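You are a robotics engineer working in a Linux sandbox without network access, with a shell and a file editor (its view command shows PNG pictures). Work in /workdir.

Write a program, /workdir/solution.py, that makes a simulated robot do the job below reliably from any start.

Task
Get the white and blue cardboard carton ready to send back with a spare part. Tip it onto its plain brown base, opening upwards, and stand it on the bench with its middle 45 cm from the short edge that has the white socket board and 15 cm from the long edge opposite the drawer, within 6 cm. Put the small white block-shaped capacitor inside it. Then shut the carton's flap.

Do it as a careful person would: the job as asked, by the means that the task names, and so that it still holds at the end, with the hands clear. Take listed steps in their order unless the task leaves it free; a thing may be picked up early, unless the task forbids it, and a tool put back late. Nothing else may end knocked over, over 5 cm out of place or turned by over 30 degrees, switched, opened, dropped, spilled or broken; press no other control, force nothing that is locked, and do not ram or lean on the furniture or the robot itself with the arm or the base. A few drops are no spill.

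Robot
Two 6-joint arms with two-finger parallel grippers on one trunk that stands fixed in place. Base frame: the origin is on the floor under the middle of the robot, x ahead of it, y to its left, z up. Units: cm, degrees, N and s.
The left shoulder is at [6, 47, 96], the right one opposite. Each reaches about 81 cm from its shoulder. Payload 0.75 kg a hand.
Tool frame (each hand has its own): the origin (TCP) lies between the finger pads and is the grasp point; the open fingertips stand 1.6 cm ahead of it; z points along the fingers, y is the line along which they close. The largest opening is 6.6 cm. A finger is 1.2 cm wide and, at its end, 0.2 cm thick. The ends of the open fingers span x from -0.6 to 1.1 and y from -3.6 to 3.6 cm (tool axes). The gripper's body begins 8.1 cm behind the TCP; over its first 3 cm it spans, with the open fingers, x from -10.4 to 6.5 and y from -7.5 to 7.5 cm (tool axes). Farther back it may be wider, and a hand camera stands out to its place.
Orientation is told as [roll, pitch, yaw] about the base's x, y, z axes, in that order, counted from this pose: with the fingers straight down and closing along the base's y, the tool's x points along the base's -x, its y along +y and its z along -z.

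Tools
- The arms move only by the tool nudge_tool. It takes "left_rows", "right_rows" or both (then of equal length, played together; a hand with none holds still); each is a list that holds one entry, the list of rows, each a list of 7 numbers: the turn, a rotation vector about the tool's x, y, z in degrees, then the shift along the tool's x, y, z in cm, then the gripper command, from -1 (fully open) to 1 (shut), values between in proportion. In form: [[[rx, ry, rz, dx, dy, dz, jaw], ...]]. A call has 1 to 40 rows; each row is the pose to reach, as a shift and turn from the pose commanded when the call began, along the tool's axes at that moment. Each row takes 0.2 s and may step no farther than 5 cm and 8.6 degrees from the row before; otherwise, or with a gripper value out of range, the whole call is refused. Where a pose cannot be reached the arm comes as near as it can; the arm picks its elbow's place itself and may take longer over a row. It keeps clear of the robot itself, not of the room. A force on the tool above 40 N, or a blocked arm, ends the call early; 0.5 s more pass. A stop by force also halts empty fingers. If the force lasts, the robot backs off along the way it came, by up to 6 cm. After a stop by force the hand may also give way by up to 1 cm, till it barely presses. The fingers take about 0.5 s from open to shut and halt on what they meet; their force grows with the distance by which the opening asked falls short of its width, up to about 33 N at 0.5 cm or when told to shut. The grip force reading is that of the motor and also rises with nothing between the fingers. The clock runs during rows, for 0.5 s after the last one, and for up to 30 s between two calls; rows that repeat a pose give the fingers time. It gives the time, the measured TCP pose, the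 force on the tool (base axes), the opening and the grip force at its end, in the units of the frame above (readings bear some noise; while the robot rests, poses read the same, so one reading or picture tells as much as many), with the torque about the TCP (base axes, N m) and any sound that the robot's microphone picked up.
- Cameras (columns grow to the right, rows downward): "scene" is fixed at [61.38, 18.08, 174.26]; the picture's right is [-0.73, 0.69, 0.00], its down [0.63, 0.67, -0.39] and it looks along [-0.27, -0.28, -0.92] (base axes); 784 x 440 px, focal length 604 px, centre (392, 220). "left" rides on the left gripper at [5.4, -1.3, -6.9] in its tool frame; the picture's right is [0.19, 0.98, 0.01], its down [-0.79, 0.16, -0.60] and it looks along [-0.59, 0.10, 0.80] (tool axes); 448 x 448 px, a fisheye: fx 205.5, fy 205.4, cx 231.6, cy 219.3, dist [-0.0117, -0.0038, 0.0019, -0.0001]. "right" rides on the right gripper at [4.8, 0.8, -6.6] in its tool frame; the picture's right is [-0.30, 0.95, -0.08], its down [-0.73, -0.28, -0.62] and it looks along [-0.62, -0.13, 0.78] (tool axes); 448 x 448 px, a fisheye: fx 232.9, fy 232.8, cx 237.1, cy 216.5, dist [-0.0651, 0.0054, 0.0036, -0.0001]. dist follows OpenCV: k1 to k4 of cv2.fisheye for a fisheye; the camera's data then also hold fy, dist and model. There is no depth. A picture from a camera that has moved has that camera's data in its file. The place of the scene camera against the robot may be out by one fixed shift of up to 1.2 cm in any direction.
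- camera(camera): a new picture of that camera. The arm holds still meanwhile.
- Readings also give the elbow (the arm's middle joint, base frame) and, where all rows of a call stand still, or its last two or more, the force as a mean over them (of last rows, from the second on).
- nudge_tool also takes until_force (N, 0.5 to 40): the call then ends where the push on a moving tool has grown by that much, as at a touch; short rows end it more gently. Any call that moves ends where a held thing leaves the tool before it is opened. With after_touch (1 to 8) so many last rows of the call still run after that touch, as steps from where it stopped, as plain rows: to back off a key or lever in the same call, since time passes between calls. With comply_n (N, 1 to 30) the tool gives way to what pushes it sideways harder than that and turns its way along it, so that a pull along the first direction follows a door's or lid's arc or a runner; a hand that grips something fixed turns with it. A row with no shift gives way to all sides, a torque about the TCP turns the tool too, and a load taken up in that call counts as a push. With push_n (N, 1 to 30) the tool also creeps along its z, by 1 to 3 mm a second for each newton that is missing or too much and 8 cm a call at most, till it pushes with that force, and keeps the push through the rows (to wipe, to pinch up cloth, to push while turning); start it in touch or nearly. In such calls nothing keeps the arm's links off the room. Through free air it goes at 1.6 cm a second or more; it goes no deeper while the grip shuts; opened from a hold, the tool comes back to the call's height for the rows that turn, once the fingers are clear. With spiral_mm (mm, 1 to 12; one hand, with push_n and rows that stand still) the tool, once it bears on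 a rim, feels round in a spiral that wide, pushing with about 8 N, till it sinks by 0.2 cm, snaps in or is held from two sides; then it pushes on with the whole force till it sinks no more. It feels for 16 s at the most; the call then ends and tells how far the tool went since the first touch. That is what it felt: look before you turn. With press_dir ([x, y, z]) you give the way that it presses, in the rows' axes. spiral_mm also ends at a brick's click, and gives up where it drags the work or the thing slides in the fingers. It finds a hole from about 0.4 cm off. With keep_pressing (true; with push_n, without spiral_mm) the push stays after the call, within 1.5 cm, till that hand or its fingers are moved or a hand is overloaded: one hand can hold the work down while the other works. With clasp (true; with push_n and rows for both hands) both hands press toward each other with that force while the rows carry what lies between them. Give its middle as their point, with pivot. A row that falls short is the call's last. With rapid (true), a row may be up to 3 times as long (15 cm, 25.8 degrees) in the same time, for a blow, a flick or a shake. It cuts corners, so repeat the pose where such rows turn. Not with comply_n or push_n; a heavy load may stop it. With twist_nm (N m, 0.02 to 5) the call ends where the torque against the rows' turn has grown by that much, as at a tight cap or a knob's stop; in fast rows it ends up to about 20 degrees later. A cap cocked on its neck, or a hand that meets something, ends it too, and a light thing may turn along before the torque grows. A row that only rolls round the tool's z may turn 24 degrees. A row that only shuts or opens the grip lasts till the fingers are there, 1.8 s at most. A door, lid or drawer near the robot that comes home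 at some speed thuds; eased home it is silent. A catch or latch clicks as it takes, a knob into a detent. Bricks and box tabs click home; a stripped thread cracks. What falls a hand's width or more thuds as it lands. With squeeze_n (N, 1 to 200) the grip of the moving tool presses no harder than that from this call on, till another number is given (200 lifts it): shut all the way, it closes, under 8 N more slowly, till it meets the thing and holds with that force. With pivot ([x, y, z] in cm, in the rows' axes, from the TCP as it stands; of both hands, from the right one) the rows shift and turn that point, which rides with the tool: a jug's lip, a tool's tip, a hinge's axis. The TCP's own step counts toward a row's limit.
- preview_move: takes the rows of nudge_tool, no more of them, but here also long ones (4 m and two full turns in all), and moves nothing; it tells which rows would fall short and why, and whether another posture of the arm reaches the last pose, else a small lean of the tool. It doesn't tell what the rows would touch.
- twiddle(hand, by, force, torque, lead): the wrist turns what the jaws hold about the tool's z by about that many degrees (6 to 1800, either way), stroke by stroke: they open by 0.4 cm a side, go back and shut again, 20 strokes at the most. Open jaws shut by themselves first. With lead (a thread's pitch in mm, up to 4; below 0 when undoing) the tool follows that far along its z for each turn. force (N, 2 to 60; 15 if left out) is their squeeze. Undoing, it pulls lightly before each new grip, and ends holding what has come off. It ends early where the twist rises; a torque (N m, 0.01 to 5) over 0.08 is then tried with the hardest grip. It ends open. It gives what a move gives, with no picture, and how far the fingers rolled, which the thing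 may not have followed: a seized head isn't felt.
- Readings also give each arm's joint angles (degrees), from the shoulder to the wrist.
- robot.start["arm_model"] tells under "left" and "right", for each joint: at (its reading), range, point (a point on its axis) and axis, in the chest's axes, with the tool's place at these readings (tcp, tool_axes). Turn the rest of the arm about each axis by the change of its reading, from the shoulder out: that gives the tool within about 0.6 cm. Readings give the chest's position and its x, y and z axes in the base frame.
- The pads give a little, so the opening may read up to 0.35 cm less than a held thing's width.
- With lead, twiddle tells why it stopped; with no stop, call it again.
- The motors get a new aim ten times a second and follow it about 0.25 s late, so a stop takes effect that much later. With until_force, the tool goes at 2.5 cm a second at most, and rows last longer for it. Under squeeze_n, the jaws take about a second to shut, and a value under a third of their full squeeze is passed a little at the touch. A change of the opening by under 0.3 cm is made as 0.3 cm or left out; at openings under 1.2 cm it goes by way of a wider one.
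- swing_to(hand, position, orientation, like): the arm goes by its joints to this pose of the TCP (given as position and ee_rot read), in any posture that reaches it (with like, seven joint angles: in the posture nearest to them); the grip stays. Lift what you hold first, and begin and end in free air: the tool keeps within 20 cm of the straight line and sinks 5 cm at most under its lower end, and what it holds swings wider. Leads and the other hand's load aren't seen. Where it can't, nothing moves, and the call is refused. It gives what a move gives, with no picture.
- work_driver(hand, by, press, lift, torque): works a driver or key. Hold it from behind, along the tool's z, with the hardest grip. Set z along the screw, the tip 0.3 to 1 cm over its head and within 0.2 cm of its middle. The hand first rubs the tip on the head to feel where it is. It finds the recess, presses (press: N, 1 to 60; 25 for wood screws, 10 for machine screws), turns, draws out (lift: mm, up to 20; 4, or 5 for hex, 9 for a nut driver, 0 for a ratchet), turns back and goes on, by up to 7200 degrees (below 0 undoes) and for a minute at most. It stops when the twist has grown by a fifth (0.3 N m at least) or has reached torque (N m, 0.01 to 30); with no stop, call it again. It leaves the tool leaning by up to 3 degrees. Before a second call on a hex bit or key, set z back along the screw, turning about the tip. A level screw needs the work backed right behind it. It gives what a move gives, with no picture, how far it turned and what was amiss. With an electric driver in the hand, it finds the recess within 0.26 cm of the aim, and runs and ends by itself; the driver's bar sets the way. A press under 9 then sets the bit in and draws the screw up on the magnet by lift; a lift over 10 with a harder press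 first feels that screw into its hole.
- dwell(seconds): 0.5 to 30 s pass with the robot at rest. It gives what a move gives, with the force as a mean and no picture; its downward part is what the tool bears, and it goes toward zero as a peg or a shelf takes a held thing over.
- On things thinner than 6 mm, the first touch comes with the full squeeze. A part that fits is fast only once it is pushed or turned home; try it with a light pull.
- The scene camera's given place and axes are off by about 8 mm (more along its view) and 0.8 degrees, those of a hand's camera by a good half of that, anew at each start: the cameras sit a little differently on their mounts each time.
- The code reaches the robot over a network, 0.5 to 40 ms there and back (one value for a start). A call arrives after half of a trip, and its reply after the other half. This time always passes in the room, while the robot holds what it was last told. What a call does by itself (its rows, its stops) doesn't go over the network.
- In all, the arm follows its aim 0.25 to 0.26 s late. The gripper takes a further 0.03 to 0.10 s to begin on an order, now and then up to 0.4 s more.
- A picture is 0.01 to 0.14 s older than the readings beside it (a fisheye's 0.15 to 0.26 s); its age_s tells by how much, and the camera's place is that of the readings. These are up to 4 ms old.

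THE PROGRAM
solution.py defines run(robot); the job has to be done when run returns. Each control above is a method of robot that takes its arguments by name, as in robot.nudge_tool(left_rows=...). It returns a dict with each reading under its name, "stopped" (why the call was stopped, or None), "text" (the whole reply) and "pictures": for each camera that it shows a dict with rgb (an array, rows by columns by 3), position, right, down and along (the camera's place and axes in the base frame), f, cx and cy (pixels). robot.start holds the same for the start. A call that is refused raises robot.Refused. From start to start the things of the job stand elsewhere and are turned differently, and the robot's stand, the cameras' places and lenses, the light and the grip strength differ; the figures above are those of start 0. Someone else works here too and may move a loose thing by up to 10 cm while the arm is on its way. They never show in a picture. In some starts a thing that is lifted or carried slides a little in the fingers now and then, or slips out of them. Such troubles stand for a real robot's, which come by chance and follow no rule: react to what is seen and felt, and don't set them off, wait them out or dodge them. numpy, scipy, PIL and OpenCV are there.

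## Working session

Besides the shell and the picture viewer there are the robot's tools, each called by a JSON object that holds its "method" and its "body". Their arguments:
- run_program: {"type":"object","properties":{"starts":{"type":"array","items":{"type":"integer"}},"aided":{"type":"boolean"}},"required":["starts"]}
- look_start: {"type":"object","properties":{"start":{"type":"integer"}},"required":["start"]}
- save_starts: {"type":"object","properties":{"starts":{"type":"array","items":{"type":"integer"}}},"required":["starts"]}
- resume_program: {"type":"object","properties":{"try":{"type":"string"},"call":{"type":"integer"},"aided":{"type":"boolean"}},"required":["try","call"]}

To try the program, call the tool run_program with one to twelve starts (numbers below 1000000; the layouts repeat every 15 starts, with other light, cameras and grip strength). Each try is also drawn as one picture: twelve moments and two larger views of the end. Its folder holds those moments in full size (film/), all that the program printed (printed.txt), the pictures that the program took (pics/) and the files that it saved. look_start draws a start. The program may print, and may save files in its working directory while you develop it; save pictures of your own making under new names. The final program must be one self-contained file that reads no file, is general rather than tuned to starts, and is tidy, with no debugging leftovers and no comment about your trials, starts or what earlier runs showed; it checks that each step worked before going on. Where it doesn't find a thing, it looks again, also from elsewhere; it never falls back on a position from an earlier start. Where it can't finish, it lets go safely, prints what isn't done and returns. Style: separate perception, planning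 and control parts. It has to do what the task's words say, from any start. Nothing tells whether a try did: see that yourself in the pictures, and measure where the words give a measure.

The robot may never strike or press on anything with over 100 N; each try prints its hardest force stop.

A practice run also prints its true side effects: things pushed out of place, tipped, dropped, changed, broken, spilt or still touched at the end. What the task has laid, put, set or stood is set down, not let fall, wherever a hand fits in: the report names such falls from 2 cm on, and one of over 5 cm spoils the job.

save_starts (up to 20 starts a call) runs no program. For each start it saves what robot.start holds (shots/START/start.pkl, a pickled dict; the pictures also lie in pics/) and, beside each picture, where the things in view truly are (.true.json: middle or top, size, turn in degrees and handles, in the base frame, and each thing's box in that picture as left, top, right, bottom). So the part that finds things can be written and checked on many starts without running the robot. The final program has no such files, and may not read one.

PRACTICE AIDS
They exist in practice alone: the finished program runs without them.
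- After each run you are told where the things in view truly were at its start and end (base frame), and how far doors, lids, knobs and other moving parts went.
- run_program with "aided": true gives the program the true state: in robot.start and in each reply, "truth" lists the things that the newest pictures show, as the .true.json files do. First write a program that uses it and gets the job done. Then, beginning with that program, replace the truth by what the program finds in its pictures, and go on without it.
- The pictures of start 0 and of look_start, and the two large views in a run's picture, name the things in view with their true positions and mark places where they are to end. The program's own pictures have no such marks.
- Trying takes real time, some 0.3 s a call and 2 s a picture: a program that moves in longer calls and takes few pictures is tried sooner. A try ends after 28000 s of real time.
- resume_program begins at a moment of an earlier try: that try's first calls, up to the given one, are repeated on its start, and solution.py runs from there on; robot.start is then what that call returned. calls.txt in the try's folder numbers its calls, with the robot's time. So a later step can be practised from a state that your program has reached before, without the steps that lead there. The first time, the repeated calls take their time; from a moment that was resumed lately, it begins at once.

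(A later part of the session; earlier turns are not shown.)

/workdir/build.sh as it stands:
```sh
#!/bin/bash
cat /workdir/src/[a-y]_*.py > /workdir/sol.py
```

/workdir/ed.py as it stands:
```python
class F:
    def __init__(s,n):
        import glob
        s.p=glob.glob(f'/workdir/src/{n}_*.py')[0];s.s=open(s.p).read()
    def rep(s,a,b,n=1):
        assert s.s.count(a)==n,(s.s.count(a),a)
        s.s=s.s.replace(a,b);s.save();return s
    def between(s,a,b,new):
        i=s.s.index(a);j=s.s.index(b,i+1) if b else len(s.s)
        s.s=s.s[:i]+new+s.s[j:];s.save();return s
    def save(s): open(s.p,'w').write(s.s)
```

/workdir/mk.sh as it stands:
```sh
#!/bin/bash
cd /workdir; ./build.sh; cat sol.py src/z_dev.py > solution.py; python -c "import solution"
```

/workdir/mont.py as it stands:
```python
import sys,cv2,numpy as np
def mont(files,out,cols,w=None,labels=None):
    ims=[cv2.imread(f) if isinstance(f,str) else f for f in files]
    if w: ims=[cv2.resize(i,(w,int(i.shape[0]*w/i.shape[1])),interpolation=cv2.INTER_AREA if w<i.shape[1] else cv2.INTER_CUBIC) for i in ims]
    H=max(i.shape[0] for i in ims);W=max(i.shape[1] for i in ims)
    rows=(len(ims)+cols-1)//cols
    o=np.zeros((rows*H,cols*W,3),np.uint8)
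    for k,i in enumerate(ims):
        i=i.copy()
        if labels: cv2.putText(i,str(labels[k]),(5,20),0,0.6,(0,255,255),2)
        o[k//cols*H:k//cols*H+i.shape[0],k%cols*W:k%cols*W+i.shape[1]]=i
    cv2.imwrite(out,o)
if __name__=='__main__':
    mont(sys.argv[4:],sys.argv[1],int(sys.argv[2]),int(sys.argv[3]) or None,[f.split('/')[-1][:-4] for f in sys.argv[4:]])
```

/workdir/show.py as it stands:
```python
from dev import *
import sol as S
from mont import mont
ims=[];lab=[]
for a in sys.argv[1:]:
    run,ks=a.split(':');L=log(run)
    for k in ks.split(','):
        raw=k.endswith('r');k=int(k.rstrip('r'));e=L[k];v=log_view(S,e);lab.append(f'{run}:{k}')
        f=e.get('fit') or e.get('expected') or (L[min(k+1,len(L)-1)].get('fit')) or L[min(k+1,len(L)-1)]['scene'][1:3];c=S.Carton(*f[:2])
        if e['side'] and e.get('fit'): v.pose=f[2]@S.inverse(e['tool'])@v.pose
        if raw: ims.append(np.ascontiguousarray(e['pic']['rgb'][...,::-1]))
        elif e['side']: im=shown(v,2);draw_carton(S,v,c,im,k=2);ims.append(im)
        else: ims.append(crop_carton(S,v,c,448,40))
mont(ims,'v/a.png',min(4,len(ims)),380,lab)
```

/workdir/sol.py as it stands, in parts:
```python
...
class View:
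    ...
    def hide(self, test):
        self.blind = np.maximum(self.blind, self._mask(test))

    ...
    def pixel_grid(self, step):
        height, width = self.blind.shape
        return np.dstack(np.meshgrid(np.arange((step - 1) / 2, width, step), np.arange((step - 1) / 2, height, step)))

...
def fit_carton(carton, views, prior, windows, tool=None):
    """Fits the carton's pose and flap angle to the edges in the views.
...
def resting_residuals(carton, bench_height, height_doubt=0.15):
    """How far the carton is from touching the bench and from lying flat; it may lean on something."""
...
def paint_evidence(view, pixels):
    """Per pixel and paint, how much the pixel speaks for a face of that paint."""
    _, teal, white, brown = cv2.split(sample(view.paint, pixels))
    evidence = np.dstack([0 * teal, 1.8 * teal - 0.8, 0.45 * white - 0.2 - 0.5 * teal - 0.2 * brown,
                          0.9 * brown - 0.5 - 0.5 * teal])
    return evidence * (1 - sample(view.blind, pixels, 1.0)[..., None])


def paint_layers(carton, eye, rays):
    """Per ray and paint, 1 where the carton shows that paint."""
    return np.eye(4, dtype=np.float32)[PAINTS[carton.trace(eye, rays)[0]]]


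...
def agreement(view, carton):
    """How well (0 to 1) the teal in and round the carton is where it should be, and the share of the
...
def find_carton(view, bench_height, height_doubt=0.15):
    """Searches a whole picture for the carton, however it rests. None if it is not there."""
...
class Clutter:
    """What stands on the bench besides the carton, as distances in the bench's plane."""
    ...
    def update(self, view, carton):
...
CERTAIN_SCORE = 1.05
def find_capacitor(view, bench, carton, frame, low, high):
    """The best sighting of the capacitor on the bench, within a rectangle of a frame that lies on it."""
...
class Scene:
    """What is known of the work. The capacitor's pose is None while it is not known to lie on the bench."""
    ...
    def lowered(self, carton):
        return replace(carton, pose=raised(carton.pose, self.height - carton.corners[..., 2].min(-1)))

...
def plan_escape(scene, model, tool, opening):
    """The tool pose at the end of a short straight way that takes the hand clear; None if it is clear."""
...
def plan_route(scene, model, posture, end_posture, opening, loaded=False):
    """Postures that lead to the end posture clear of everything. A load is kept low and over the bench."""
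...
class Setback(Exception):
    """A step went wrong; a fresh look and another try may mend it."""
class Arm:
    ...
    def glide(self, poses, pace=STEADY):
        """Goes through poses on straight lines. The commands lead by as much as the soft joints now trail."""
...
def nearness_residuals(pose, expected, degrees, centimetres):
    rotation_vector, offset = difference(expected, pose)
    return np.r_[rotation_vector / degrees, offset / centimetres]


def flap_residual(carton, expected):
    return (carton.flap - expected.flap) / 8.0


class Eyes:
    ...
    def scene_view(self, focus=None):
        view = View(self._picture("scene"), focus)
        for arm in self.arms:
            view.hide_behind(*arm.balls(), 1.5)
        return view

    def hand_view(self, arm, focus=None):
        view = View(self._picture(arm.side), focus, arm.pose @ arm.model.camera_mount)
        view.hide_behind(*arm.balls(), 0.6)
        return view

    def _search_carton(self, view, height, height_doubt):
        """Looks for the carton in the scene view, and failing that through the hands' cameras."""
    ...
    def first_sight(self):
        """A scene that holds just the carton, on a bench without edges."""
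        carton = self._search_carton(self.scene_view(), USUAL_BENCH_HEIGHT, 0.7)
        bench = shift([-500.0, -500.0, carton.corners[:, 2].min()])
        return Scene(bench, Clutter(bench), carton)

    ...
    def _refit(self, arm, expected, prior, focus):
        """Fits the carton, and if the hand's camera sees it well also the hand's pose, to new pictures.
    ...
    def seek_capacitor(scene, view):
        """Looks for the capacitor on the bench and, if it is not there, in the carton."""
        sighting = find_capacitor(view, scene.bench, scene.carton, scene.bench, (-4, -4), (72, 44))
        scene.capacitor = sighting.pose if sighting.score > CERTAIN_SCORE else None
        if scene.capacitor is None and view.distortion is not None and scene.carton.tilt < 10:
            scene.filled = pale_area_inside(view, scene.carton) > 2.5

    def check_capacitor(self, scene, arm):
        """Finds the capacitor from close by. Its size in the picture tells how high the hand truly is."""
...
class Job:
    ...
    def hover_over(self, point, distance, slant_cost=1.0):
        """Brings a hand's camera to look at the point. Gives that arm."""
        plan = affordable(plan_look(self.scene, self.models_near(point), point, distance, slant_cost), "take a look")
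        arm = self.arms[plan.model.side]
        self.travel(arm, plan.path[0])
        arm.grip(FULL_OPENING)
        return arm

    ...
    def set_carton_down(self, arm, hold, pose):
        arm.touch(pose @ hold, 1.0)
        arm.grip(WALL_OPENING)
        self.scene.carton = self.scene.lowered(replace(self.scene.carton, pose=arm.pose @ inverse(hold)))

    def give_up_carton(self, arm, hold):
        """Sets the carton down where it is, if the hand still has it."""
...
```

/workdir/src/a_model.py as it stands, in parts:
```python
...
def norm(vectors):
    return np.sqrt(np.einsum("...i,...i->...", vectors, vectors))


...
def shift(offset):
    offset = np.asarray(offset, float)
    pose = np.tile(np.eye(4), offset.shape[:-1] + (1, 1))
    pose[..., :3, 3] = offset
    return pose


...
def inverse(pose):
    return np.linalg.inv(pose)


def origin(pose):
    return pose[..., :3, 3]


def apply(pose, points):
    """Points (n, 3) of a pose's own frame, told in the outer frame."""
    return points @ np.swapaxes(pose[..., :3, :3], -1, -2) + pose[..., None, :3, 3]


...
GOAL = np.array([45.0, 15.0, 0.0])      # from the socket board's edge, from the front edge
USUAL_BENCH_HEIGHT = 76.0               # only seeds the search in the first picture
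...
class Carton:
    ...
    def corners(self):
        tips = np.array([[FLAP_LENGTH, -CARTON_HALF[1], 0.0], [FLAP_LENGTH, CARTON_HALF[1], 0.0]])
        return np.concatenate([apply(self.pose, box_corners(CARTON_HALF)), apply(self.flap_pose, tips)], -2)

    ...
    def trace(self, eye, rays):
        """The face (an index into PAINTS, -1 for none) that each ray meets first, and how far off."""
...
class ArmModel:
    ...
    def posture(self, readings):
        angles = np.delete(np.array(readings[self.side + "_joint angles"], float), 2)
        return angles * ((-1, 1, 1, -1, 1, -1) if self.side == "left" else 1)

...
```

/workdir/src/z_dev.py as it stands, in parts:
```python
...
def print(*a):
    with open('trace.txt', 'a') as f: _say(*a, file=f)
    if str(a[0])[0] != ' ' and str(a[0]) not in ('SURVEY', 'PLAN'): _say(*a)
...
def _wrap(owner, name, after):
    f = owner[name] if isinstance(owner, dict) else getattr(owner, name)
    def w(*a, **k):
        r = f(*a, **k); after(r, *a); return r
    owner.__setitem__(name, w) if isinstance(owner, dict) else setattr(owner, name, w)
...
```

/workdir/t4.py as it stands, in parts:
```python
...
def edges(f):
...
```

```bash
cd /workdir && grep -v touch.glide runs/016_start9/trace.txt | cut -c1-220 | sed -n 91,125p; python show.py 016_9:21r,23,25,30,30r,32,34,36
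```

```text
  97 go.swing r 23 t 191.8 [ 60.1 -27.5  92.7] F [-16.  -8.   1.] w 3.98 
  refit 32 [99. 56. 94. 90.] [ 72.7 -24.4  80. ] tilt 0.3 flap 65.1 | true low 75.2 tilt 0.2 flap 114.4 err [-0.  -0.1  0.9][ 1.  -0.8  1.3] mis [-1.9 -0.4  1.5] [ 1.1 -0.7  1.5]
  100 approach_carton.glide r 10 t 194.7 [ 64.8 -28.9  85.4] F [-17.  -7.   5.] w 3.98 
  refit 34 [99. 50. 93. 70.] [ 72.7 -24.4  80. ] tilt 0.3 flap 65.1 | true low 75.2 tilt 0.2 flap 114.4 err [-0.1  0.   0.7][ 1.  -0.8  1.3] mis [-0.9 -0.9  1.7] [ 1.  -1.   1.2]
  103 settle.glide r 3 t 196.2 [ 65.1 -29.1  86.1] F [-20.  -9.   0.] w 3.98 
  104 stand_carton.glide r 9 t 198.5 [ 66.2 -29.2  80.5] F [-19.  -8.   5.] w 3.98 
  refit 36 [100.  43.  92.  42.] [ 72.8 -24.4  80. ] tilt 0.3 flap 65.1 | true low 75.2 tilt 0.2 flap 114.4 err [-0.1  0.   0.8][ 1.1 -0.8  1.3] mis [-1.2 -0.2  1.2] [ 1.1 -0.9  1.3]
  107 settle.glide r 3 t 200.0 [ 66.6 -29.6  80.1] F [14.  6. -5.] w 3.98 
  108 stand_carton.grip r 3 t 201.3 [ 66.7 -29.6  80.1] F [14.  7. -0.] w 0.02 
  109 stand_carton.glide r 5 t 202.8 [ 66.4 -29.8  82.5] F [ 4.  2. -8.] w 0.02 
  refit 38 [94. 30. 97. 27.] [ 72.7 -24.   84.6] tilt 12.3 flap 67.9 | true low 77.7 tilt 11.6 flap 114.5 err [ 0.3 -0.9  0.5][ 0.9 -0.7  1.9] mis [-0.6 -0.9  1.6] [ 1.  -0.7  1.8]
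  112 stand_carton.glide r 19 t 207.5 [ 60.5 -23.5  83.7] F [-21. -14.   1.] w 0.02 
  refit 40 [58. 65. 97. 27. 59. 65.] NONE mis [-0.6 -0.9  1.6] [ 1.  -0.7  1.8]
Setback: the carton is not in the hand.
  refit 42 [58. 65. 97. 27. 59. 65.] NONE mis [-0.6 -0.9  1.6] [ 1.  -0.7  1.8]
  117 give_up_carton.grip r 3 t 210.4 [ 60.5 -23.5  83.7] F [ 0.  1. -1.] w 1.52 
  118 go.glide r 10 t 213.0 [ 56.1 -19.   86.6] F [21. 14. -4.] w 1.52 
  119 go.swing r 23 t 218.2 [ 19.1 -47.4 118.8] F [6. 3. 8.] w 1.52 
  cap 43 1.02 True [41.7 -7.3 77.4] [0. 0. 1.] err [-1.1 -0.4 -0.2] yaw 1 tilt 0
SURVEY 43 [ 67.  -18.5  80.1] tilt 0.9 flap 119.4 | true low 75.2 tilt 0.1 flap 116.2 err [-1.  -0.2  0.5][ 0.9 -0.9  1.4] bench 76.5 miss 3.9 cup [12.2 17.8] filled False
PLAN take a look right 0.0 z [ 0.2  0.3 -1. ]
  121 go.swing r 19 t 226.5 [ 41.6 -14.7 103.7] F [-11. -10.  -4.] w 1.52 
  122 go.swing r 7 t 228.4 [48.4 -4.9 92.5] F [-15. -16.  -0.] w 1.52 
  123 hover_over.grip r 3 t 230.8 [48.4 -4.9 92.5] F [1. 0. 0.] w 6.6 
  refit 45 [100.  81. 100.  20.] [ 67.  -18.5  80.1] tilt 0.8 flap 119.5 | true low 75.2 tilt 0.1 flap 116.2 err [-0.9 -0.3  0.6][ 0.9 -0.9  1.4] mis [-1.5 -0.3  1.3] [ 0.5 -0.9  1.5]
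  cap 45 0.86 False [45.4 17.9 78.3] [-1.  0.  0.] err [ 2.6 24.7  0.7] yaw -71 tilt 0
  pale 0.0
PLAN take a look right 0.1 z [ 0.3  0.3 -0.9]
  126 go.swing r 10 t 236.8 [ 62.2 -19.4  90.3] F [-22. -10.  -1.] w 6.6 
  refit 47 [100.  41. 100.  75.] [ 67.1 -18.4  80. ] tilt 0.3 flap 118.7 | true low 75.2 tilt 0.1 flap 116.2 err [-0.4  0.1  0.7][ 1.  -0.8  1.3] mis [-0.8 -0.5  0.9] [ 0.8 -0.7  1.1]
  cap 47 1.50 True [41.6 -7.1 77.4] [0. 0. 1.] err [-1.3 -0.3 -0.1] yaw 1 tilt 0
  drop 1.0
PLAN take the capacitor right 0.0 z [ 0.  0. -1.]
  129 go.swing r 17 t 243.2 [ 55.7 -13.9  88.6] F [14.  9. -5.] w 6.6 
  130 go.swing r 15 t 246.7 [48.9 -9.8 88.6] F [21. 17. -2.] w 6.6 
```

View /workdir/v/a.png

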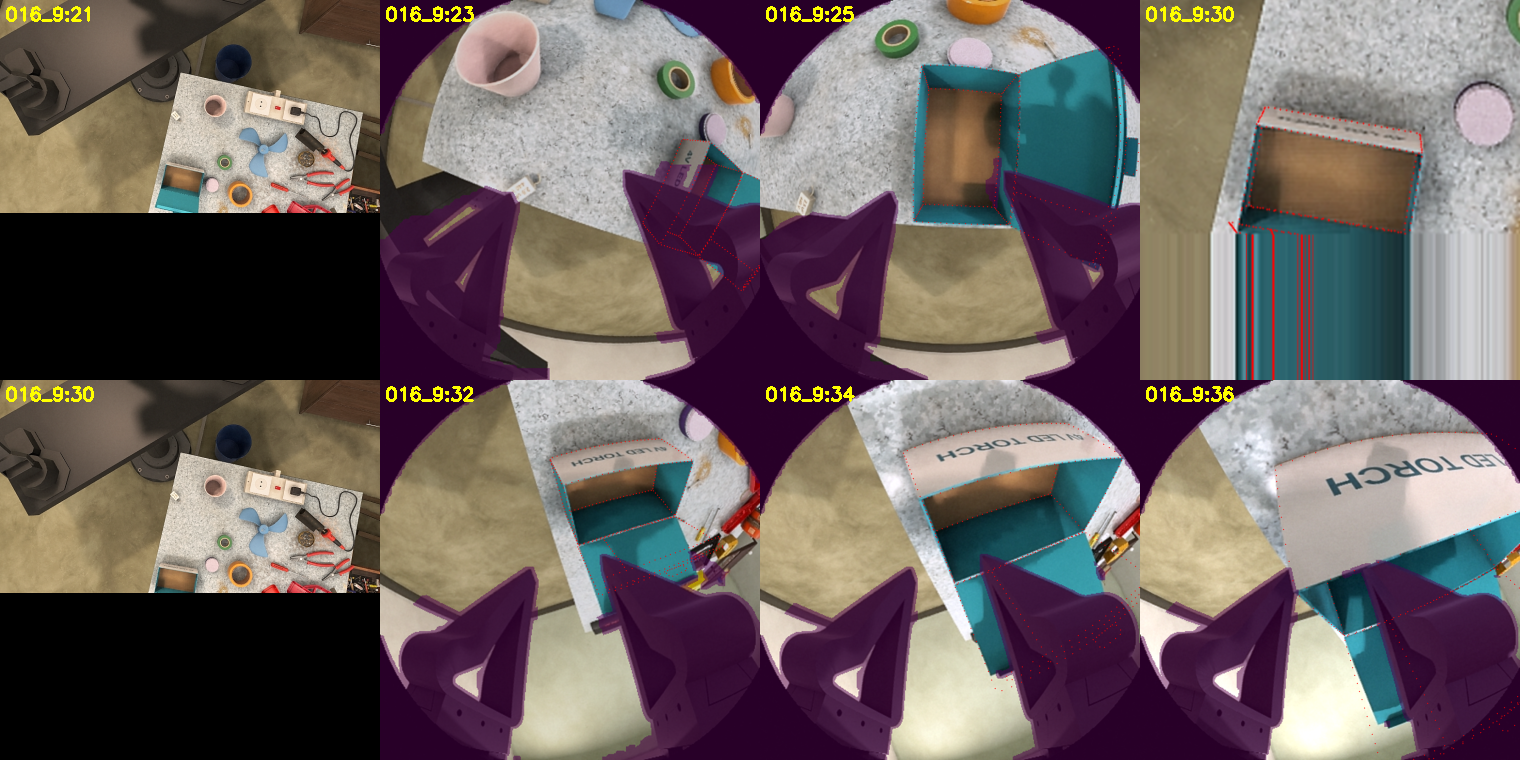

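```bash
cd /workdir && python - <<'E'
from ed import F
F('b').rep('''# The ways in which the carton can rest''','''def likeliest_flap(views, carton):
    """The flap angle that best explains the colours in the views; the carton's own unless much speaks against it."""
    flaps = np.r_[carton.flap, np.arange(0.0, 151.0, 10.0)]
    scores = np.r_[8.0, np.zeros(len(flaps) - 1)]       # in square cm of card
    for view in views:
        step = round(2 * view.coarseness)
        pixels = view.pixel_grid(step)
        rays, offset = view.rays(pixels), origin(carton.flap_pose) - view.eye
        near = norm(np.cross(rays, offset)) < 14.0
        evidence = paint_evidence(view, pixels)[near] * (step * norm(offset) / view.focal[0]) ** 2
        scores += [(evidence * paint_layers(replace(carton, flap=flap), view.eye, rays[near])).sum() for flap in flaps]
    return flaps[scores.argmax()]


# The ways in which the carton can rest''')
F('d').rep('''def find_capacitor(view, bench, carton, frame, low, high):
    """The best sighting of the capacitor on the bench, within a rectangle of a frame that lies on it."""
''','''def find_capacitor(view, bench, carton, frame, low, high, ruled_out=()):
    """The best sighting of the capacitor on the bench, within a rectangle of a frame that lies on it."""
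''').rep('''        sightings.append(match''','''        for place in ruled_out:
            allowed &= norm((grid - place)[..., :2]) > 2.5
        sightings.append(match''').rep("CERTAIN_SCORE = 1.05","LIKELY_SCORE, CERTAIN_SCORE = 0.8, 1.05")
F('e').rep('''    filled: bool = False
''','''    filled: bool = False
    ruled_out: tuple = ()       # places where a close look showed no capacitor
''')
g=F('g')
g.between('''    def _search_carton(''','''    def _refit(''','''    @staticmethod
    def track_carton(scene, view):
        """The carton as the scene view shows it, or None."""
        def prior(carton, _):
            return np.r_[nearness_residuals(carton.pose, scene.carton.pose, 3.0, 1.5),
                         flap_residual(carton, scene.carton), resting_residuals(carton, scene.height)]

        carton, _ = fit_carton(scene.carton, [view], prior, (6, 5, 4, 3, 2, 2))
        match = agreement(view, carton)[0]
        found = find_carton(view, scene.height) if match < 0.95 else None
        if found and (match < 0.8 or agreement(view, found)[0] > match + 0.03):
            unchanged = replace(found, flap=scene.carton.flap)
            return unchanged if agreement(view, unchanged)[0] > agreement(view, found)[0] - 0.005 else found
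        return carton if match >= 0.8 else None

''')
g.rep('''        far_match, far_share = agreement(far, carton)
        rotation_vector''','''        flap = likeliest_flap(views, carton)
        if flap != carton.flap:
            expected = replace(expected, flap=flap)
            carton, tool = fit_carton(replace(carton, flap=flap), views, residuals, windows, tool)
        far_match, far_share = agreement(far, carton)
        rotation_vector''')
g.rep('''        sighting = find_capacitor(view, scene.bench, scene.carton, scene.bench, (-4, -4), (72, 44))
        scene.capacitor = sighting.pose if sighting.score > CERTAIN_SCORE else None
        if scene.capacitor is None and view.distortion is not None and scene.carton.tilt < 10:
''','''        sighting = find_capacitor(view, scene.bench, scene.carton, scene.bench, (-4, -4), (72, 44),
                                  () if view.is_close else scene.ruled_out)
        scene.capacitor = sighting.pose if sighting.score > (CERTAIN_SCORE if view.is_close else LIKELY_SCORE) else None
        if scene.capacitor is None and view.is_close and scene.carton.tilt < 10:
''')
g.rep('''            raise Setback("the capacitor is not where it was seen")''','''            scene.ruled_out += (below,)
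            raise Setback("the capacitor is not where it was seen")''')
g.rep('''        self.trusts_scene_camera = True     # as to the capacitor
''','').rep("if scene.capacitor is None or not self.trusts_scene_camera:","if scene.capacitor is None:").rep('''        self.trusts_scene_camera = False
        self.eyes.check_capacitor(scene, arm)
        self.trusts_scene_camera = True
''','''        self.eyes.check_capacitor(scene, arm)
''').rep('''        self.trusts_scene_camera = True
        raise''','''        scene.ruled_out = ()
        raise''')
g.rep("self.eyes.survey(self.scene)","self.survey()")
g.rep('''        self.scene = None
''','''        self.scene = unexplored_scene(USUAL_BENCH_HEIGHT, Carton(shift(-100 * Z), 0.0))
''')
g.rep('''        route = posture[None]
        if self.scene:
            clear = plan_escape(self.scene, arm.model, arm.pose, arm.opening)
            if clear is not None:
                arm.glide([clear], arm.SLOW)
            route = plan_route(self.scene, arm.model, arm.posture, posture, arm.opening, loaded)
''','''        clear = plan_escape(self.scene, arm.model, arm.pose, arm.opening)
        if clear is not None:
            arm.glide([clear], arm.SLOW)
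        route = plan_route(self.scene, arm.model, arm.posture, posture, arm.opening, loaded)
''')
g.rep('''    # ---- The steps ----

    def get_bearings(self):
        """Finds the carton and the bench's edges; a hand looks round for what the scene camera misses."""
        self.scene = scene = self.eyes.first_sight()
''','''    # ---- Looking ----

    def search_carton(self, spots, height_doubt):
        """Looks for the carton through a hand's camera, from high above one spot after the other."""
        for spot in spots:
            view = self.eyes.hand_view(self.hover_over(spot, 40.0, 3.0), spot)
            carton = find_carton(view, self.scene.height, height_doubt)
            if carton:
                return carton
        raise Setback("the carton was not found")

    def survey(self):
        """Finds everything anew while the arms are out of the way."""
        scene = self.scene
        view = self.eyes.scene_view(scene.focus)
        scene.carton = (self.eyes.track_carton(scene, view)
                        or self.search_carton([scene.focus, *scene.lookouts], 0.15))
        scene.clutter.update(view, scene.carton)
        if not scene.filled:
            self.eyes.seek_capacitor(scene, view)

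    def get_bearings(self):
        """Finds the carton and the bench's edges; a hand looks round for what the scene camera misses."""
        ahead = np.array([[45.0, y, USUAL_BENCH_HEIGHT] for y in (0.0, -40.0, 40.0, 75.0, -75.0)])
        carton = find_carton(self.eyes.scene_view(), USUAL_BENCH_HEIGHT, 0.7) or self.search_carton(ahead, 0.7)
        self.scene = scene = unexplored_scene(carton.corners[:, 2].min(), carton)
''')
g.rep('''    def stand_carton(self):''','''    # ---- The steps ----

    def stand_carton(self):''')
g.rep("for spot in apply(scene.bench, GOAL + np.array([[-20, -3, 0], [10, 0, 0], [-10, 14, 0]]))]","for spot in scene.lookouts]")
g.between('''    def give_up_carton''','''    def slide_carton''','''    def give_up_carton(self, arm, hold):
        """Sets the carton down where it is, in case the hand still has it."""
        held = replace(self.scene.carton, pose=arm.pose @ inverse(hold))
        self.set_carton_down(arm, hold, self.scene.lowered(held).pose)

''')
F('e').rep('''    @property
    def focus(self):''','''    @property
    def lookouts(self):
        """Points on the bench from above which a hand's camera sees all of the work."""
        return apply(self.bench, GOAL + np.array([[-20.0, -5.0, 0.0], [10.0, 0.0, 0.0], [-10.0, 14.0, 0.0]]))

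    @property
    def focus(self):''').rep('''def penalty(margin''','''def unexplored_scene(height, carton):
    """A scene that holds just the carton, on a bench without edges."""
    bench = shift([-500.0, -500.0, height])
    return Scene(bench, Clutter(bench), carton)


def penalty(margin''')
b=F('b')
b.rep('''        self.distortion = np.array(picture["dist"], float) if picture.get("model") == "fisheye" else None
        self.coarseness = 1.0 if self.distortion is None else 2.5     # close-ups show the model's flaws larger
''','''        self.is_close = picture.get("model") == "fisheye"       # as the hands' cameras are
        self.distortion = np.array(picture["dist"], float) if self.is_close else None
        self.coarseness = 2.5 if self.is_close else 1.0         # close-ups show the model's flaws larger
''').rep('''        if self.distortion is not None:
            self.hide(''','''        if self.is_close:
            self.hide(''')
F('c').rep("(view.distortion is None or self.cup is None)","(not view.is_close or self.cup is None)")
F('d').rep("0.2 if view.distortion is None else 0.14","0.14 if view.is_close else 0.2")
z=F('z')
z.rep("_wrap(Eyes, 'survey', lambda r, e, sc, *a: print(","_wrap(Job, 'survey', lambda r, j: (sc := j.scene) and print(")
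E
./mk.sh
```

```text
(no output)
```

{"method": "run_program", "body": {"starts": [0,16,67,91], "aided": true}}

```text
start 0: the program ran to its end; ended at 228 s after 130 calls; force stops 0; side effects: none; picture: runs/018_start0/film.png
truly, at the start (base frame, cm): torch carton middle [45.8, 5.2, 79.3], turned 141.0 degrees; bench back strip top [81.7, -27.6, 75.8], turned 141.0 degrees; fan capacitor middle [48.7, -10.8, 76.7], turned 112.0 degrees; torch carton top [45.8, 5.2, 76.0], turned 141.0 degrees; carton flap middle [49.0, 2.5, 88.2], turned to 81.7 degrees (shut 0.0, open 150.0); plastic cup middle [36.9, 12.2, 80.4], turned 176.0 degrees
truly, at the end (base frame, cm): torch carton middle [63.8, -14.6, 79.3], turned 141.0 degrees; bench back strip top [81.7, -27.6, 75.8], turned 141.0 degrees; fan capacitor middle [63.7, -15.1, 76.9], turned -38.0 degrees; torch carton top [63.8, -14.6, 76.0], turned 141.0 degrees; carton flap middle [63.5, -14.3, 82.7], turned to -0.0 degrees (shut 0.0, open 150.0)
truly, parts that move: carton flap turns from 0 (shut) to 150 (open) degrees: 81.7 at the start, -0 to 112.9 on the way, -0 at the end; iron mains switch turns from -12 (shut) to 12 (open) degrees: -12 at the start, -12 to -12 on the way, -12 at the end
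The carton stands packed and shut at its place.
real 239

start 16: the program ran to its end; ended at 345 s after 196 calls; force stops 0; side effects: none; picture: runs/018_start16/film.png
truly, at the start (base frame, cm): torch carton middle [49.3, 62.8, 81.5], turned 129.0 degrees; bench back strip top [77.4, 35.8, 76.5], turned 140.0 degrees; fan capacitor middle [38.9, 54.2, 77.4], turned -2.0 degrees; torch carton top [47.3, 65.4, 81.5], turned 129.0 degrees; carton flap middle [54.9, 55.8, 77.2], turned to 83.5 degrees (shut 0.0, open 150.0)
truly, at the end (base frame, cm): torch carton middle [57.9, 51.0, 79.9], turned 79.0 degrees; bench back strip top [77.4, 35.8, 76.5], turned 140.0 degrees; torch carton top [57.9, 51.0, 76.6], turned 79.0 degrees; carton flap middle [58.0, 51.4, 83.3], turned to -0.0 degrees (shut 0.0, open 150.0)
truly, parts that move: carton flap turns from 0 (shut) to 150 (open) degrees: 83.5 at the start, -0 to 128.5 on the way, -0 at the end; iron mains switch turns from -12 (shut) to 12 (open) degrees: -12 at the start, -12 to -12 on the way, -12 at the end
Setback: the carton is not where it was seen.
Setback: the carton is not where it was seen.
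Setback: the carton is not where it was seen.
Setback: the carton is not where it was seen.
Setback: the carton is not where it was seen.
Setback: the carton is not where it was seen.
Setback: the carton is not where it was seen.
Not done: the flap is not shut.
real 350

start 67: the program ran to its end; ended at 360 s after 141 calls; force stops 0; side effects: none; picture: runs/018_start67/film.png
truly, at the start (base frame, cm): torch carton middle [41.2, 8.1, 79.0], turned 94.0 degrees; bench back strip top [41.9, -40.5, 75.5], turned 94.0 degrees; fan capacitor middle [43.6, -2.9, 76.4], turned -160.0 degrees; torch carton top [41.2, 8.1, 75.7], turned 94.0 degrees; carton flap middle [41.4, 5.2, 87.5], turned to 68.3 degrees (shut 0.0, open 150.0); plastic cup middle [38.7, 20.3, 80.1], turned 39.0 degrees
truly, at the end (base frame, cm): torch carton middle [38.8, -22.3, 79.0], turned 74.0 degrees; bench back strip top [41.9, -40.5, 75.5], turned 94.0 degrees; fan capacitor middle [43.1, -30.0, 76.4], turned 164.0 degrees; carton flap middle [38.9, -21.9, 83.2], turned to 7.7 degrees (shut 0.0, open 150.0); spirit pad tin middle [54.4, -16.9, 76.5], turned 104.0 degrees; insulating tape middle [50.9, -6.5, 76.5], turned 45.0 degrees; tape roll middle [65.9, -23.8, 77.8], turned 84.0 degrees; glass fuse middle [59.6, -38.9, 75.8], turned -174.0 degrees; glass fuse middle [67.5, -33.5, 75.8], turned -146.0 degrees
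truly, parts that move: carton flap turns from 0 (shut) to 150 (open) degrees: 68.3 at the start, 7.7 to 68.3 on the way, 7.7 at the end; iron mains switch turns from -12 (shut) to 12 (open) degrees: -12 at the start, -12 to -12 on the way, -12 at the end
Setback: the carton is not where it was seen.
Setback: the carton is not where it was seen.
Setback: the carton is not where it was seen.
Setback: no safe way was found to carry the carton.
Setback: the carton is not where it was seen.
Setback: the carton is not where it was seen.
Setback: the carton is not where it was seen.
Setback: the carton is not where it was seen.
Setback: the carton is not where it was seen.
Setback: the carton is not where it was seen.
Not done: the carton does not stand at its place; the capacitor is not in the carton; the flap is not shut.
real 415

start 91: the program ran to its end; ended at 172 s after 113 calls; force stops 0; side effects: none; picture: runs/018_start91/film.png
truly, at the start (base frame, cm): torch carton middle [38.8, -40.0, 81.1], turned 83.0 degrees; bench back strip top [39.3, -78.4, 76.1], turned 95.0 degrees; fan capacitor middle [25.2, -38.1, 77.0], turned -47.0 degrees; torch carton top [39.2, -36.8, 81.1], turned 83.0 degrees; carton flap middle [37.7, -48.9, 76.4], turned to 88.9 degrees (shut 0.0, open 150.0); plastic cup middle [40.3, -24.1, 80.6], turned 131.0 degrees; insulating tape middle [51.4, -44.7, 77.0], turned 108.0 degrees
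truly, at the end (base frame, cm): torch carton middle [37.6, -58.6, 79.5], turned 38.0 degrees; bench back strip top [39.3, -78.4, 76.1], turned 95.0 degrees; carton flap middle [37.9, -58.3, 83.0], turned to -0.0 degrees (shut 0.0, open 150.0); top left small parts cabinet drawer middle [18.5, 91.7, 113.5], slid to 0.0 (shut 0.0, open 12.5)
truly, parts that move: carton flap turns from 0 (shut) to 150 (open) degrees: 88.9 at the start, -0 to 113.2 on the way, -0 at the end; top left small parts cabinet drawer slides from 0 (shut) to 125 (open) mm: 0 at the start, 0 to 0 on the way, 0 at the end; iron mains switch turns from -12 (shut) to 12 (open) degrees: -12 at the start, -12 to -12 on the way, -12 at the end
The carton stands packed and shut at its place.
real 183
```

```bash
cd /workdir && cat > tr.sh <<'E'
#!/bin/bash
# usage: tr.sh 018_16 from to [all]
f=runs/${1/_/_start}/trace.txt
if [ -z "$4" ]; then grep -vE '^ +[0-9]+ ' $f; else cat $f; fi | sed -E 's/ +/ /g; s/\[ /\[/g; s/ \]/\]/g' | cut -c1-200 | sed -n "${2:-1},${3:-200}p"
E
chmod +x tr.sh; ./tr.sh 018_16 1 62; echo; ./tr.sh 018_67 1 34
```

```text
PLAN take a look left 0.0 z [0.2 -0.2 -1.]
 refit 2 [99. 99. 100. 100.] [49.7 66. 82.1] tilt 89.5 flap 91.9 | true low 76.5 tilt 90.1 flap 83.5 err [-0.3 -0.7 0.3][0.4 3.2 0.6] mis [4.9 1. 0.1] [-0.4 2.4 0.4]
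 bench 2 (array([17.8, 72.5, 76.8]), np.float64(0.07))
 cap 3 1.35 True [39.9 57.5 77.7] [0. 0. 1.] err [0.6 0. -0.3] yaw 2 tilt 0
SURVEY 3 [49.7 66. 82.1] tilt 89.5 flap 92.0 | true low 76.5 tilt 90.1 flap 83.5 err [-0.3 -0.7 0.3][0.4 3.2 0.6] bench 76.8 miss 16.4 cup [13.4 18.2] filled False
PLAN carry the carton left 0.9 z [0. -0.5 -0.9]
 refit 5 [99. 96. 100. 84.] [49.6 66.1 81.9] tilt 89.9 flap 84.1 | true low 76.5 tilt 90.1 flap 83.5 err [0. -0.5 0.3][0.3 3.3 0.4] mis [4.1 -1.8 -4.4] [0.9 1.7 1.3]
 refit 7 [99. 83. 100. 65.] [49.7 66.1 81.9] tilt 89.9 flap 90.5 | true low 76.5 tilt 90.1 flap 83.5 err [0. -0.4 0.4][0.4 3.3 0.4] mis [4. -1.6 -5.] [1.1 1.8 1.3]
 refit 9 [99. 49. 99. 34.] [49.6 66.3 82.] tilt 89.8 flap 90.8 | true low 76.5 tilt 89.5 flap 83.6 err [0.4 -0. 0.4][0.3 3.2 0.5] mis [3.4 -1.4 -4.6] [1.4 1.9 1.4]
 refit 11 [99. 49. 100. 29.] [49.8 66. 84.8] tilt 88.6 flap 93.2 | true low 78.3 tilt 88.4 flap 83.8 err [0.9 -0.8 -0.4][0.5 3. 1.3] mis [3.6 -2.2 -5.2] [1.3 1.7 2.2]
 refit 13 [85. 63. 100. 25.] [58.7 54.3 82.5] tilt 2.3 flap 84.4 | true low 76.7 tilt 2.9 flap 84.0 err [1.2 -0.9 -0.4][0.2 3.1 1.9] mis [5.1 -0.8 -2.9] [-0.3 2.8 2.1]
 refit 15 [85. 68. 100. 26.] [60.7 53.9 81.7] tilt 1.8 flap 82.5 | true low 76.6 tilt 0.6 flap 84.0 err [1.9 -0.2 -0.3][0.3 3.2 1.5] mis [6.6 -0.7 -1.6] [-0.4 2.8 1.9]
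 cap 16 1.40 True [39.9 57.5 77.7] [0. 0. 1.] err [0.6 0.1 -0.1] yaw 2 tilt 0
SURVEY 16 [61.3 54.1 80.3] tilt 0.2 flap 85.6 | true low 76.4 tilt 0.1 flap 84.3 err [0.3 -0.1 0.7][0.4 3.2 0.4] bench 76.8 miss 1.3 cup [13. 18.6] filled False
PLAN open the flap wider left 0.7 z [-0.7 -0.3 -0.7]
 refit 18 [78. 85. 97. 47. 77. 85.] NONE mis [6.6 -0.7 -1.6] [-0.4 2.8 1.9]
Setback: the carton is not where it was seen.
 cap 19 1.44 True [39.9 57.5 77.7] [0. 0. 1.] err [0.6 0.1 -0.1] yaw 2 tilt 0
SURVEY 19 [61.3 54.1 80.3] tilt 0.2 flap 85.7 | true low 76.4 tilt 0.1 flap 84.3 err [0.3 -0.1 0.7][0.4 3.2 0.4] bench 76.8 miss 1.2 cup [13.4 18.2] filled False
PLAN open the flap wider left 0.7 z [-0.7 -0.3 -0.7]
 refit 21 [80. 84. 97. 47.] [61.4 54.1 80.3] tilt 0.1 flap 86.4 | true low 76.4 tilt 0.1 flap 84.3 err [0.2 -0.1 0.8][0.5 3.2 0.4] mis [3.7 1.3 -0.2] [-0.7 3.6 1.2]
 refit 23 [76. 79. 100. 65. 76. 79.] NONE mis [3.7 1.3 -0.2] [-0.7 3.6 1.2]
Setback: the carton is not where it was seen.
 cap 24 1.40 True [39.9 57.5 77.7] [0. 0. 1.] err [0.6 0.1 -0.1] yaw 2 tilt 0
SURVEY 24 [61.3 54.1 80.3] tilt 0.2 flap 85.7 | true low 76.4 tilt 0.1 flap 84.3 err [0.3 -0.1 0.7][0.4 3.2 0.4] bench 76.8 miss 1.3 cup [13. 18.6] filled False
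PLAN open the flap wider left 0.7 z [0.3 0. -1.]
 refit 26 [81. 21. 99. 88.] [61.2 54. 80.3] tilt 0.1 flap 85.2 | true low 76.4 tilt 0.1 flap 84.3 err [0.2 -0. 0.5][0.3 3.1 0.4] mis [4.3 -1.5 -0.7] [0.9 3.1 0.9]
 refit 28 [88. 34. 99. 69.] [61.2 54. 80.3] tilt 0.3 flap 87.9 | true low 76.4 tilt 0.4 flap 87.6 err [-0.2 0. 0.5][0.3 3. 0.4] mis [4.7 -1.5 -1.6] [0.9 3. 0.9]
 cap 29 1.42 True [39.9 57.5 77.7] [0. 0. 1.] err [0.7 -0. -0.1] yaw 2 tilt 0
SURVEY 29 [61.2 54.2 80.3] tilt 0.2 flap 131.7 | true low 76.4 tilt 0.1 flap 128.5 err [0.3 0. 0.3][0.3 3.3 0.4] bench 76.8 miss 1.2 cup [13. 18.6] filled False
 drop 0.1
PLAN take the capacitor left 0.0 z [0. 0. -1.]
 cap 30 1.96 True [41.3 56.6 77.7] [0. 0. 1.] err [2.1 -0.9 -0.1] yaw 2 tilt 0
 gauge 30 1.95 True [41.2 56.6 78.] [0. 0. 1.] err [2. -0.9 0.2] yaw 2 tilt 0
PLAN take the capacitor left 0.0 z [0. 0. -1.]
 cap 31 1.20 False [40.9 56.7 77.7] [0. 0. 1.] err [1.7 -0.8 -0.1] yaw 2 tilt 0
 gauge 31 1.34 False [41.1 56.8 77.4] [0. 0. 1.] err [1.9 -0.6 -0.4] yaw 2 tilt 0
PLAN take the capacitor left 0.0 z [0. 0. -1.]
 drop 0.1
PLAN reach into the carton left 0.1 z [-0.3 -0.1 -0.9]
 refit 33 [99. 59. 100. 50.] [61.2 54.2 80.3] tilt 0.2 flap 131.4 | true low 76.4 tilt 0.1 flap 128.5 err [0.3 -0.1 0.3][0.3 3.3 0.4] mis [5.6 0.5 -1.5] [-0.4 2.8 0.3]
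 refit 35 [98. 59. 100. 47.] [61.3 53.9 80.3] tilt 0.2 flap 131.9 | true low 76.4 tilt 0.0 flap 128.3 err [0.2 -0. 0.2][0.4 3.3 0.4] mis [5.5 0.4 -1.3] [-0.5 2.9 0.2]
 refit 37 [98. 59. 100. 52.] [60.7 53.6 80.3] tilt 0.3 flap 131.8 | true low 76.4 tilt 0.1 flap 128.5 err [0.1 -0.2 -0.4][0.5 3.3 0.4] mis [5.7 -0. -1.8] [-0.3 2.8 0.3]
 pale 11.8
SURVEY 38 [60.6 53.6 80.3] tilt 0.0 flap 132.1 | true low 76.4 tilt 0.1 flap 128.5 err [-0.1 -0. -0.][0.4 3.3 0.4] bench 76.8 miss 2.1 cup [13. 18.6] filled True
PLAN shut the flap left 0.5 z [0.3 -0. -0.9]
 refit 40 [95. 100. 96. 87.] [60.6 53.5 80.3] tilt 0.1 flap 131.5 | true low 76.4 tilt 0.1 flap 128.5 err [0. 0. -0.1][0.4 3.2 0.4] mis [5.2 -3.6 -2.9] [0.2 1.7 0.7]
 refit 42 [95. 96. 96. 52.] [60.6 53.6 80.3] tilt 0.1 flap 131.8 | true low 76.4 tilt 0.1 flap 128.5 err [-0. -0.1 -0.1][0.4 3.3 0.4] mis [4.6 -3.4 -3.5] [0.4 2. 1.]
 refit 44 [80. 28. 90. 62. 80. 28.] NONE mis [4.6 -3.4 -3.5] [0.4 2. 1.]
Setback: the carton is not where it was seen.
SURVEY 45 [59.9 53.6 80.3] tilt 0.1 flap 4.2 | true low 76.4 tilt 0.0 flap -0.0 err [0.1 -0. -0.1][0.2 3.1 0.4] bench 76.8 miss 2.5 cup [13. 18.6] filled True
PLAN shut the flap left 0.0 z [0. -0.3 -0.9]
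 refit 47 [85. 94. 93. 85.] [59.9 53.7 80.3] tilt 0.1 flap 1.0 | true low 76.4 tilt 0.0 flap -0.0 err [0. -0.1 0.][0.2 3.2 0.4] mis [7.2 -0.2 -2.8] [0.5 2.6 1.7]
 refit 49 [79. 52. 99. 59. 78. 53.] NONE mis [7.2 -0.2 -2.8] [0.5 2.6 1.7]
Setback: the carton is not where it was seen.
SURVEY 50 [59.9 53.6 80.3] tilt 0.1 flap 4.7 | true low 76.4 tilt 0.0 flap -0.0 err [0.1 -0. -0.][0.2 3.1 0.4] bench 76.8 miss 2.5 cup [13.4 18.6] filled True
PLAN shut the flap left 0.0 z [0. -0.3 -0.9]
 refit 52 [85. 96. 92. 91.] [59.9 53.7 80.3] tilt 0.1 flap 1.5 | true low 76.4 tilt 0.0 flap -0.0 err [0. -0. 0.1][0.2 3.2 0.4] mis [9. 0.4 -2.8] [0.4 2.4 2.1]
 refit 54 [78. 53. 97. 58. 78. 53.] NONE mis [9. 0.4 -2.8] [0.4 2.4 2.1]
Setback: the carton is not where it was seen.
SURVEY 55 [59.9 53.6 80.3] tilt 0.1 flap 5.0 | true low 76.4 tilt 0.0 flap -0.0 err [0.1 -0. -0.][0.2 3.1 0.4] bench 76.8 miss 2.5 cup [13.4 18.2] filled True
PLAN shut the flap left 0.0 z [0. -0.3 -0.9]

PLAN take a look left 0.0 z [-0. -0.4 -0.9]
 refit 2 [93. 71. 93. 89.] [41.4 9.9 79.7] tilt 0.1 flap 68.5 | true low 75.5 tilt 0.0 flap 68.3 err [0. -0.1 -0.1][0.2 1.8 0.7] mis [-0.7 1.6 3.7] [0. 1.6 0.6]
 bench 2 (array([25.2, 27.4, 76.2]), np.float64(0.0))
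PLAN take a look left 0.0 z [0.1 -0.4 -0.9]
 bench 3 (array([25.2, 27.4, 76.2]), np.float64(0.18))
 cap 4 1.73 True [43. -1.2 77.1] [0. 0. 1.] err [-0.7 -0.2 -0.2] yaw 4 tilt 0
SURVEY 4 [41.3 10. 79.9] tilt 2.2 flap 66.5 | true low 75.5 tilt 0.0 flap 68.3 err [2.1 0. -0.][0.1 1.9 0.9] bench 76.2 miss 26.5 cup [6.2 13.4] filled False
PLAN carry the carton left 3.5 z [-0.7 -0.1 -0.7]
 refit 6 [93. 100. 100. 84.] [41.4 10. 79.8] tilt 1.5 flap 67.2 | true low 75.5 tilt 0.0 flap 68.3 err [1.5 -0.1 -0.][0.2 1.9 0.8] mis [-0.3 2.4 4.4] [0.6 1.4 1.1]
 refit 8 [40. 80. 95. 72. 40. 79.] NONE mis [-0.3 2.4 4.4] [0.6 1.4 1.1]
Setback: the carton is not where it was seen.
 cap 9 1.74 True [43. -1.2 77.1] [0. 0. 1.] err [-0.8 -0.3 -0.1] yaw 4 tilt 0
SURVEY 9 [34.8 8.7 79.8] tilt 1.9 flap 67.2 | true low 75.5 tilt 0.2 flap 68.0 err [2.1 -0.1 -0.1][0.3 2. 0.8] bench 76.2 miss 26.5 cup [6.2 13.4] filled False
PLAN carry the carton left 3.0 z [-0.7 0.1 -0.7]
 refit 11 [93. 90. 100. 81.] [34.8 8.6 79.8] tilt 1.1 flap 67.2 | true low 75.5 tilt 0.2 flap 68.0 err [1.3 -0.3 -0.1][0.3 1.9 0.8] mis [0.2 2.4 4.4] [0.5 1.3 1.1]
 refit 13 [95. 70. 100. 58.] [34.7 8.6 79.8] tilt 1.0 flap 67.3 | true low 75.5 tilt 0.2 flap 68.0 err [1.2 -0.2 0.][0.2 1.9 0.8] mis [0.4 2.7 3.9] [0.7 1.6 0.9]
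 refit 15 [94. 63. 99. 27.] [34.7 8.6 79.8] tilt 0.8 flap 67.5 | true low 75.5 tilt 0.2 flap 68.0 err [0.9 -0.2 0.1][0.2 1.9 0.8] mis [0.8 2.5 3.7] [0.8 1.8 0.8]
 refit 17 [95. 65. 100. 12.] [34.9 7.1 84.5] tilt 0.9 flap 66.9 | true low 78.6 tilt 0.0 flap 65.3 err [-0.7 -0.5 -0.3][-0. 2. 2.4] mis [-1.3 2.4 4.5] [0.6 1.7 2.6]
 refit 19 [98. 52. 100. 11.] [40.5 -13.6 81.3] tilt 1.4 flap 64.9 | true low 75.7 tilt 1.2 flap 65.2 err [1.1 -0.5 -0.1][0.1 2.4 2.] mis [-0.5 3. 4.3] [0.5 1.9 2.3]
 refit 21 [98. 54. 100. 11.] [40.5 -14.2 81.1] tilt 1.1 flap 64.4 | true low 75.9 tilt 0.6 flap 65.2 err [0.9 -0.1 -0.1][0.1 2.2 1.7] mis [-0. 3.2 4.1] [0.5 1.9 2.]
 cap 22 0.67 True [71.4 -2.2 77.1] [0. 0. 1.] err [26.1 19.6 -0.] yaw -169 tilt 0
SURVEY 22 [40.8 -13.6 79.7] tilt 0.4 flap 64.8 | true low 75.5 tilt 0.0 flap 64.7 err [0.4 -0.2 0.2][0.2 2.1 0.7] bench 76.2 miss 3.7 cup [6.2 13.4] filled False
PLAN open the flap wider right 1.0 z [0.3 0. -0.9]
 refit 24 [90. 47. 95. 90.] [40.9 -13.6 79.7] tilt 0.4 flap 64.9 | true low 75.5 tilt 0.0 flap 64.7 err [0.4 -0.2 0.3][0.3 2.1 0.7] mis [4. -0.5 0.1] [0.5 2.2 1.5]
 refit 26 [77. 76. 94. 54. 75. 76.] NONE mis [4. -0.5 0.1] [0.5 2.2 1.5]
Setback: the carton is not where it was seen.
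 cap 27 0.67 True [71.4 -2.2 77.1] [0. 0. 1.] err [26.1 19.7 -0.] yaw -169 tilt 0
SURVEY 27 [40.9 -13.8 79.8] tilt 0.7 flap 32.0 | true low 75.5 tilt 0.0 flap 31.3 err [-0.3 -0.6 0.5][0.3 1.9 0.8] bench 76.2 miss 3.6 cup [6.2 13.4] filled False
PLAN open the flap wider right 1.2 z [0.3 0. -0.9]
 refit 29 [91. 48. 98. 8.] [40.9 -13.8 79.8] tilt 1.0 flap 31.8 | true low 75.5 tilt 0.0 flap 31.3 err [-0.1 -1. 0.2][0.3 1.9 0.8] mis [3.7 -0.3 -0.7] [0.2 2.6 1.6]
 refit 31 [77. 66. 51. 70. 79. 65.] NONE mis [3.7 -0.3 -0.7] [0.2 2.6 1.6]
Setback: the carton is not where it was seen.
 cap 32 1.03 False [37.8 -15.2 77.4] [0. 1. 0.] err [-0.4 19.1 -1.2] yaw -89 tilt 0
SURVEY 32 [34.1 -26.3 81.2] tilt 90.0 flap -0.8 | true low 75.5 tilt 0.2 flap 17.1 err [52.2 -80.2 -58.2][-5.9 -7.7 2.2] bench 76.2 miss 13.5 cup [6.2 13.4] filled False
```

```bash
cd /workdir && python show.py 018_16:17,22,45,44,31r,28 018_67:22r,24,25,26,32r,16
```

```text
(no output)
```

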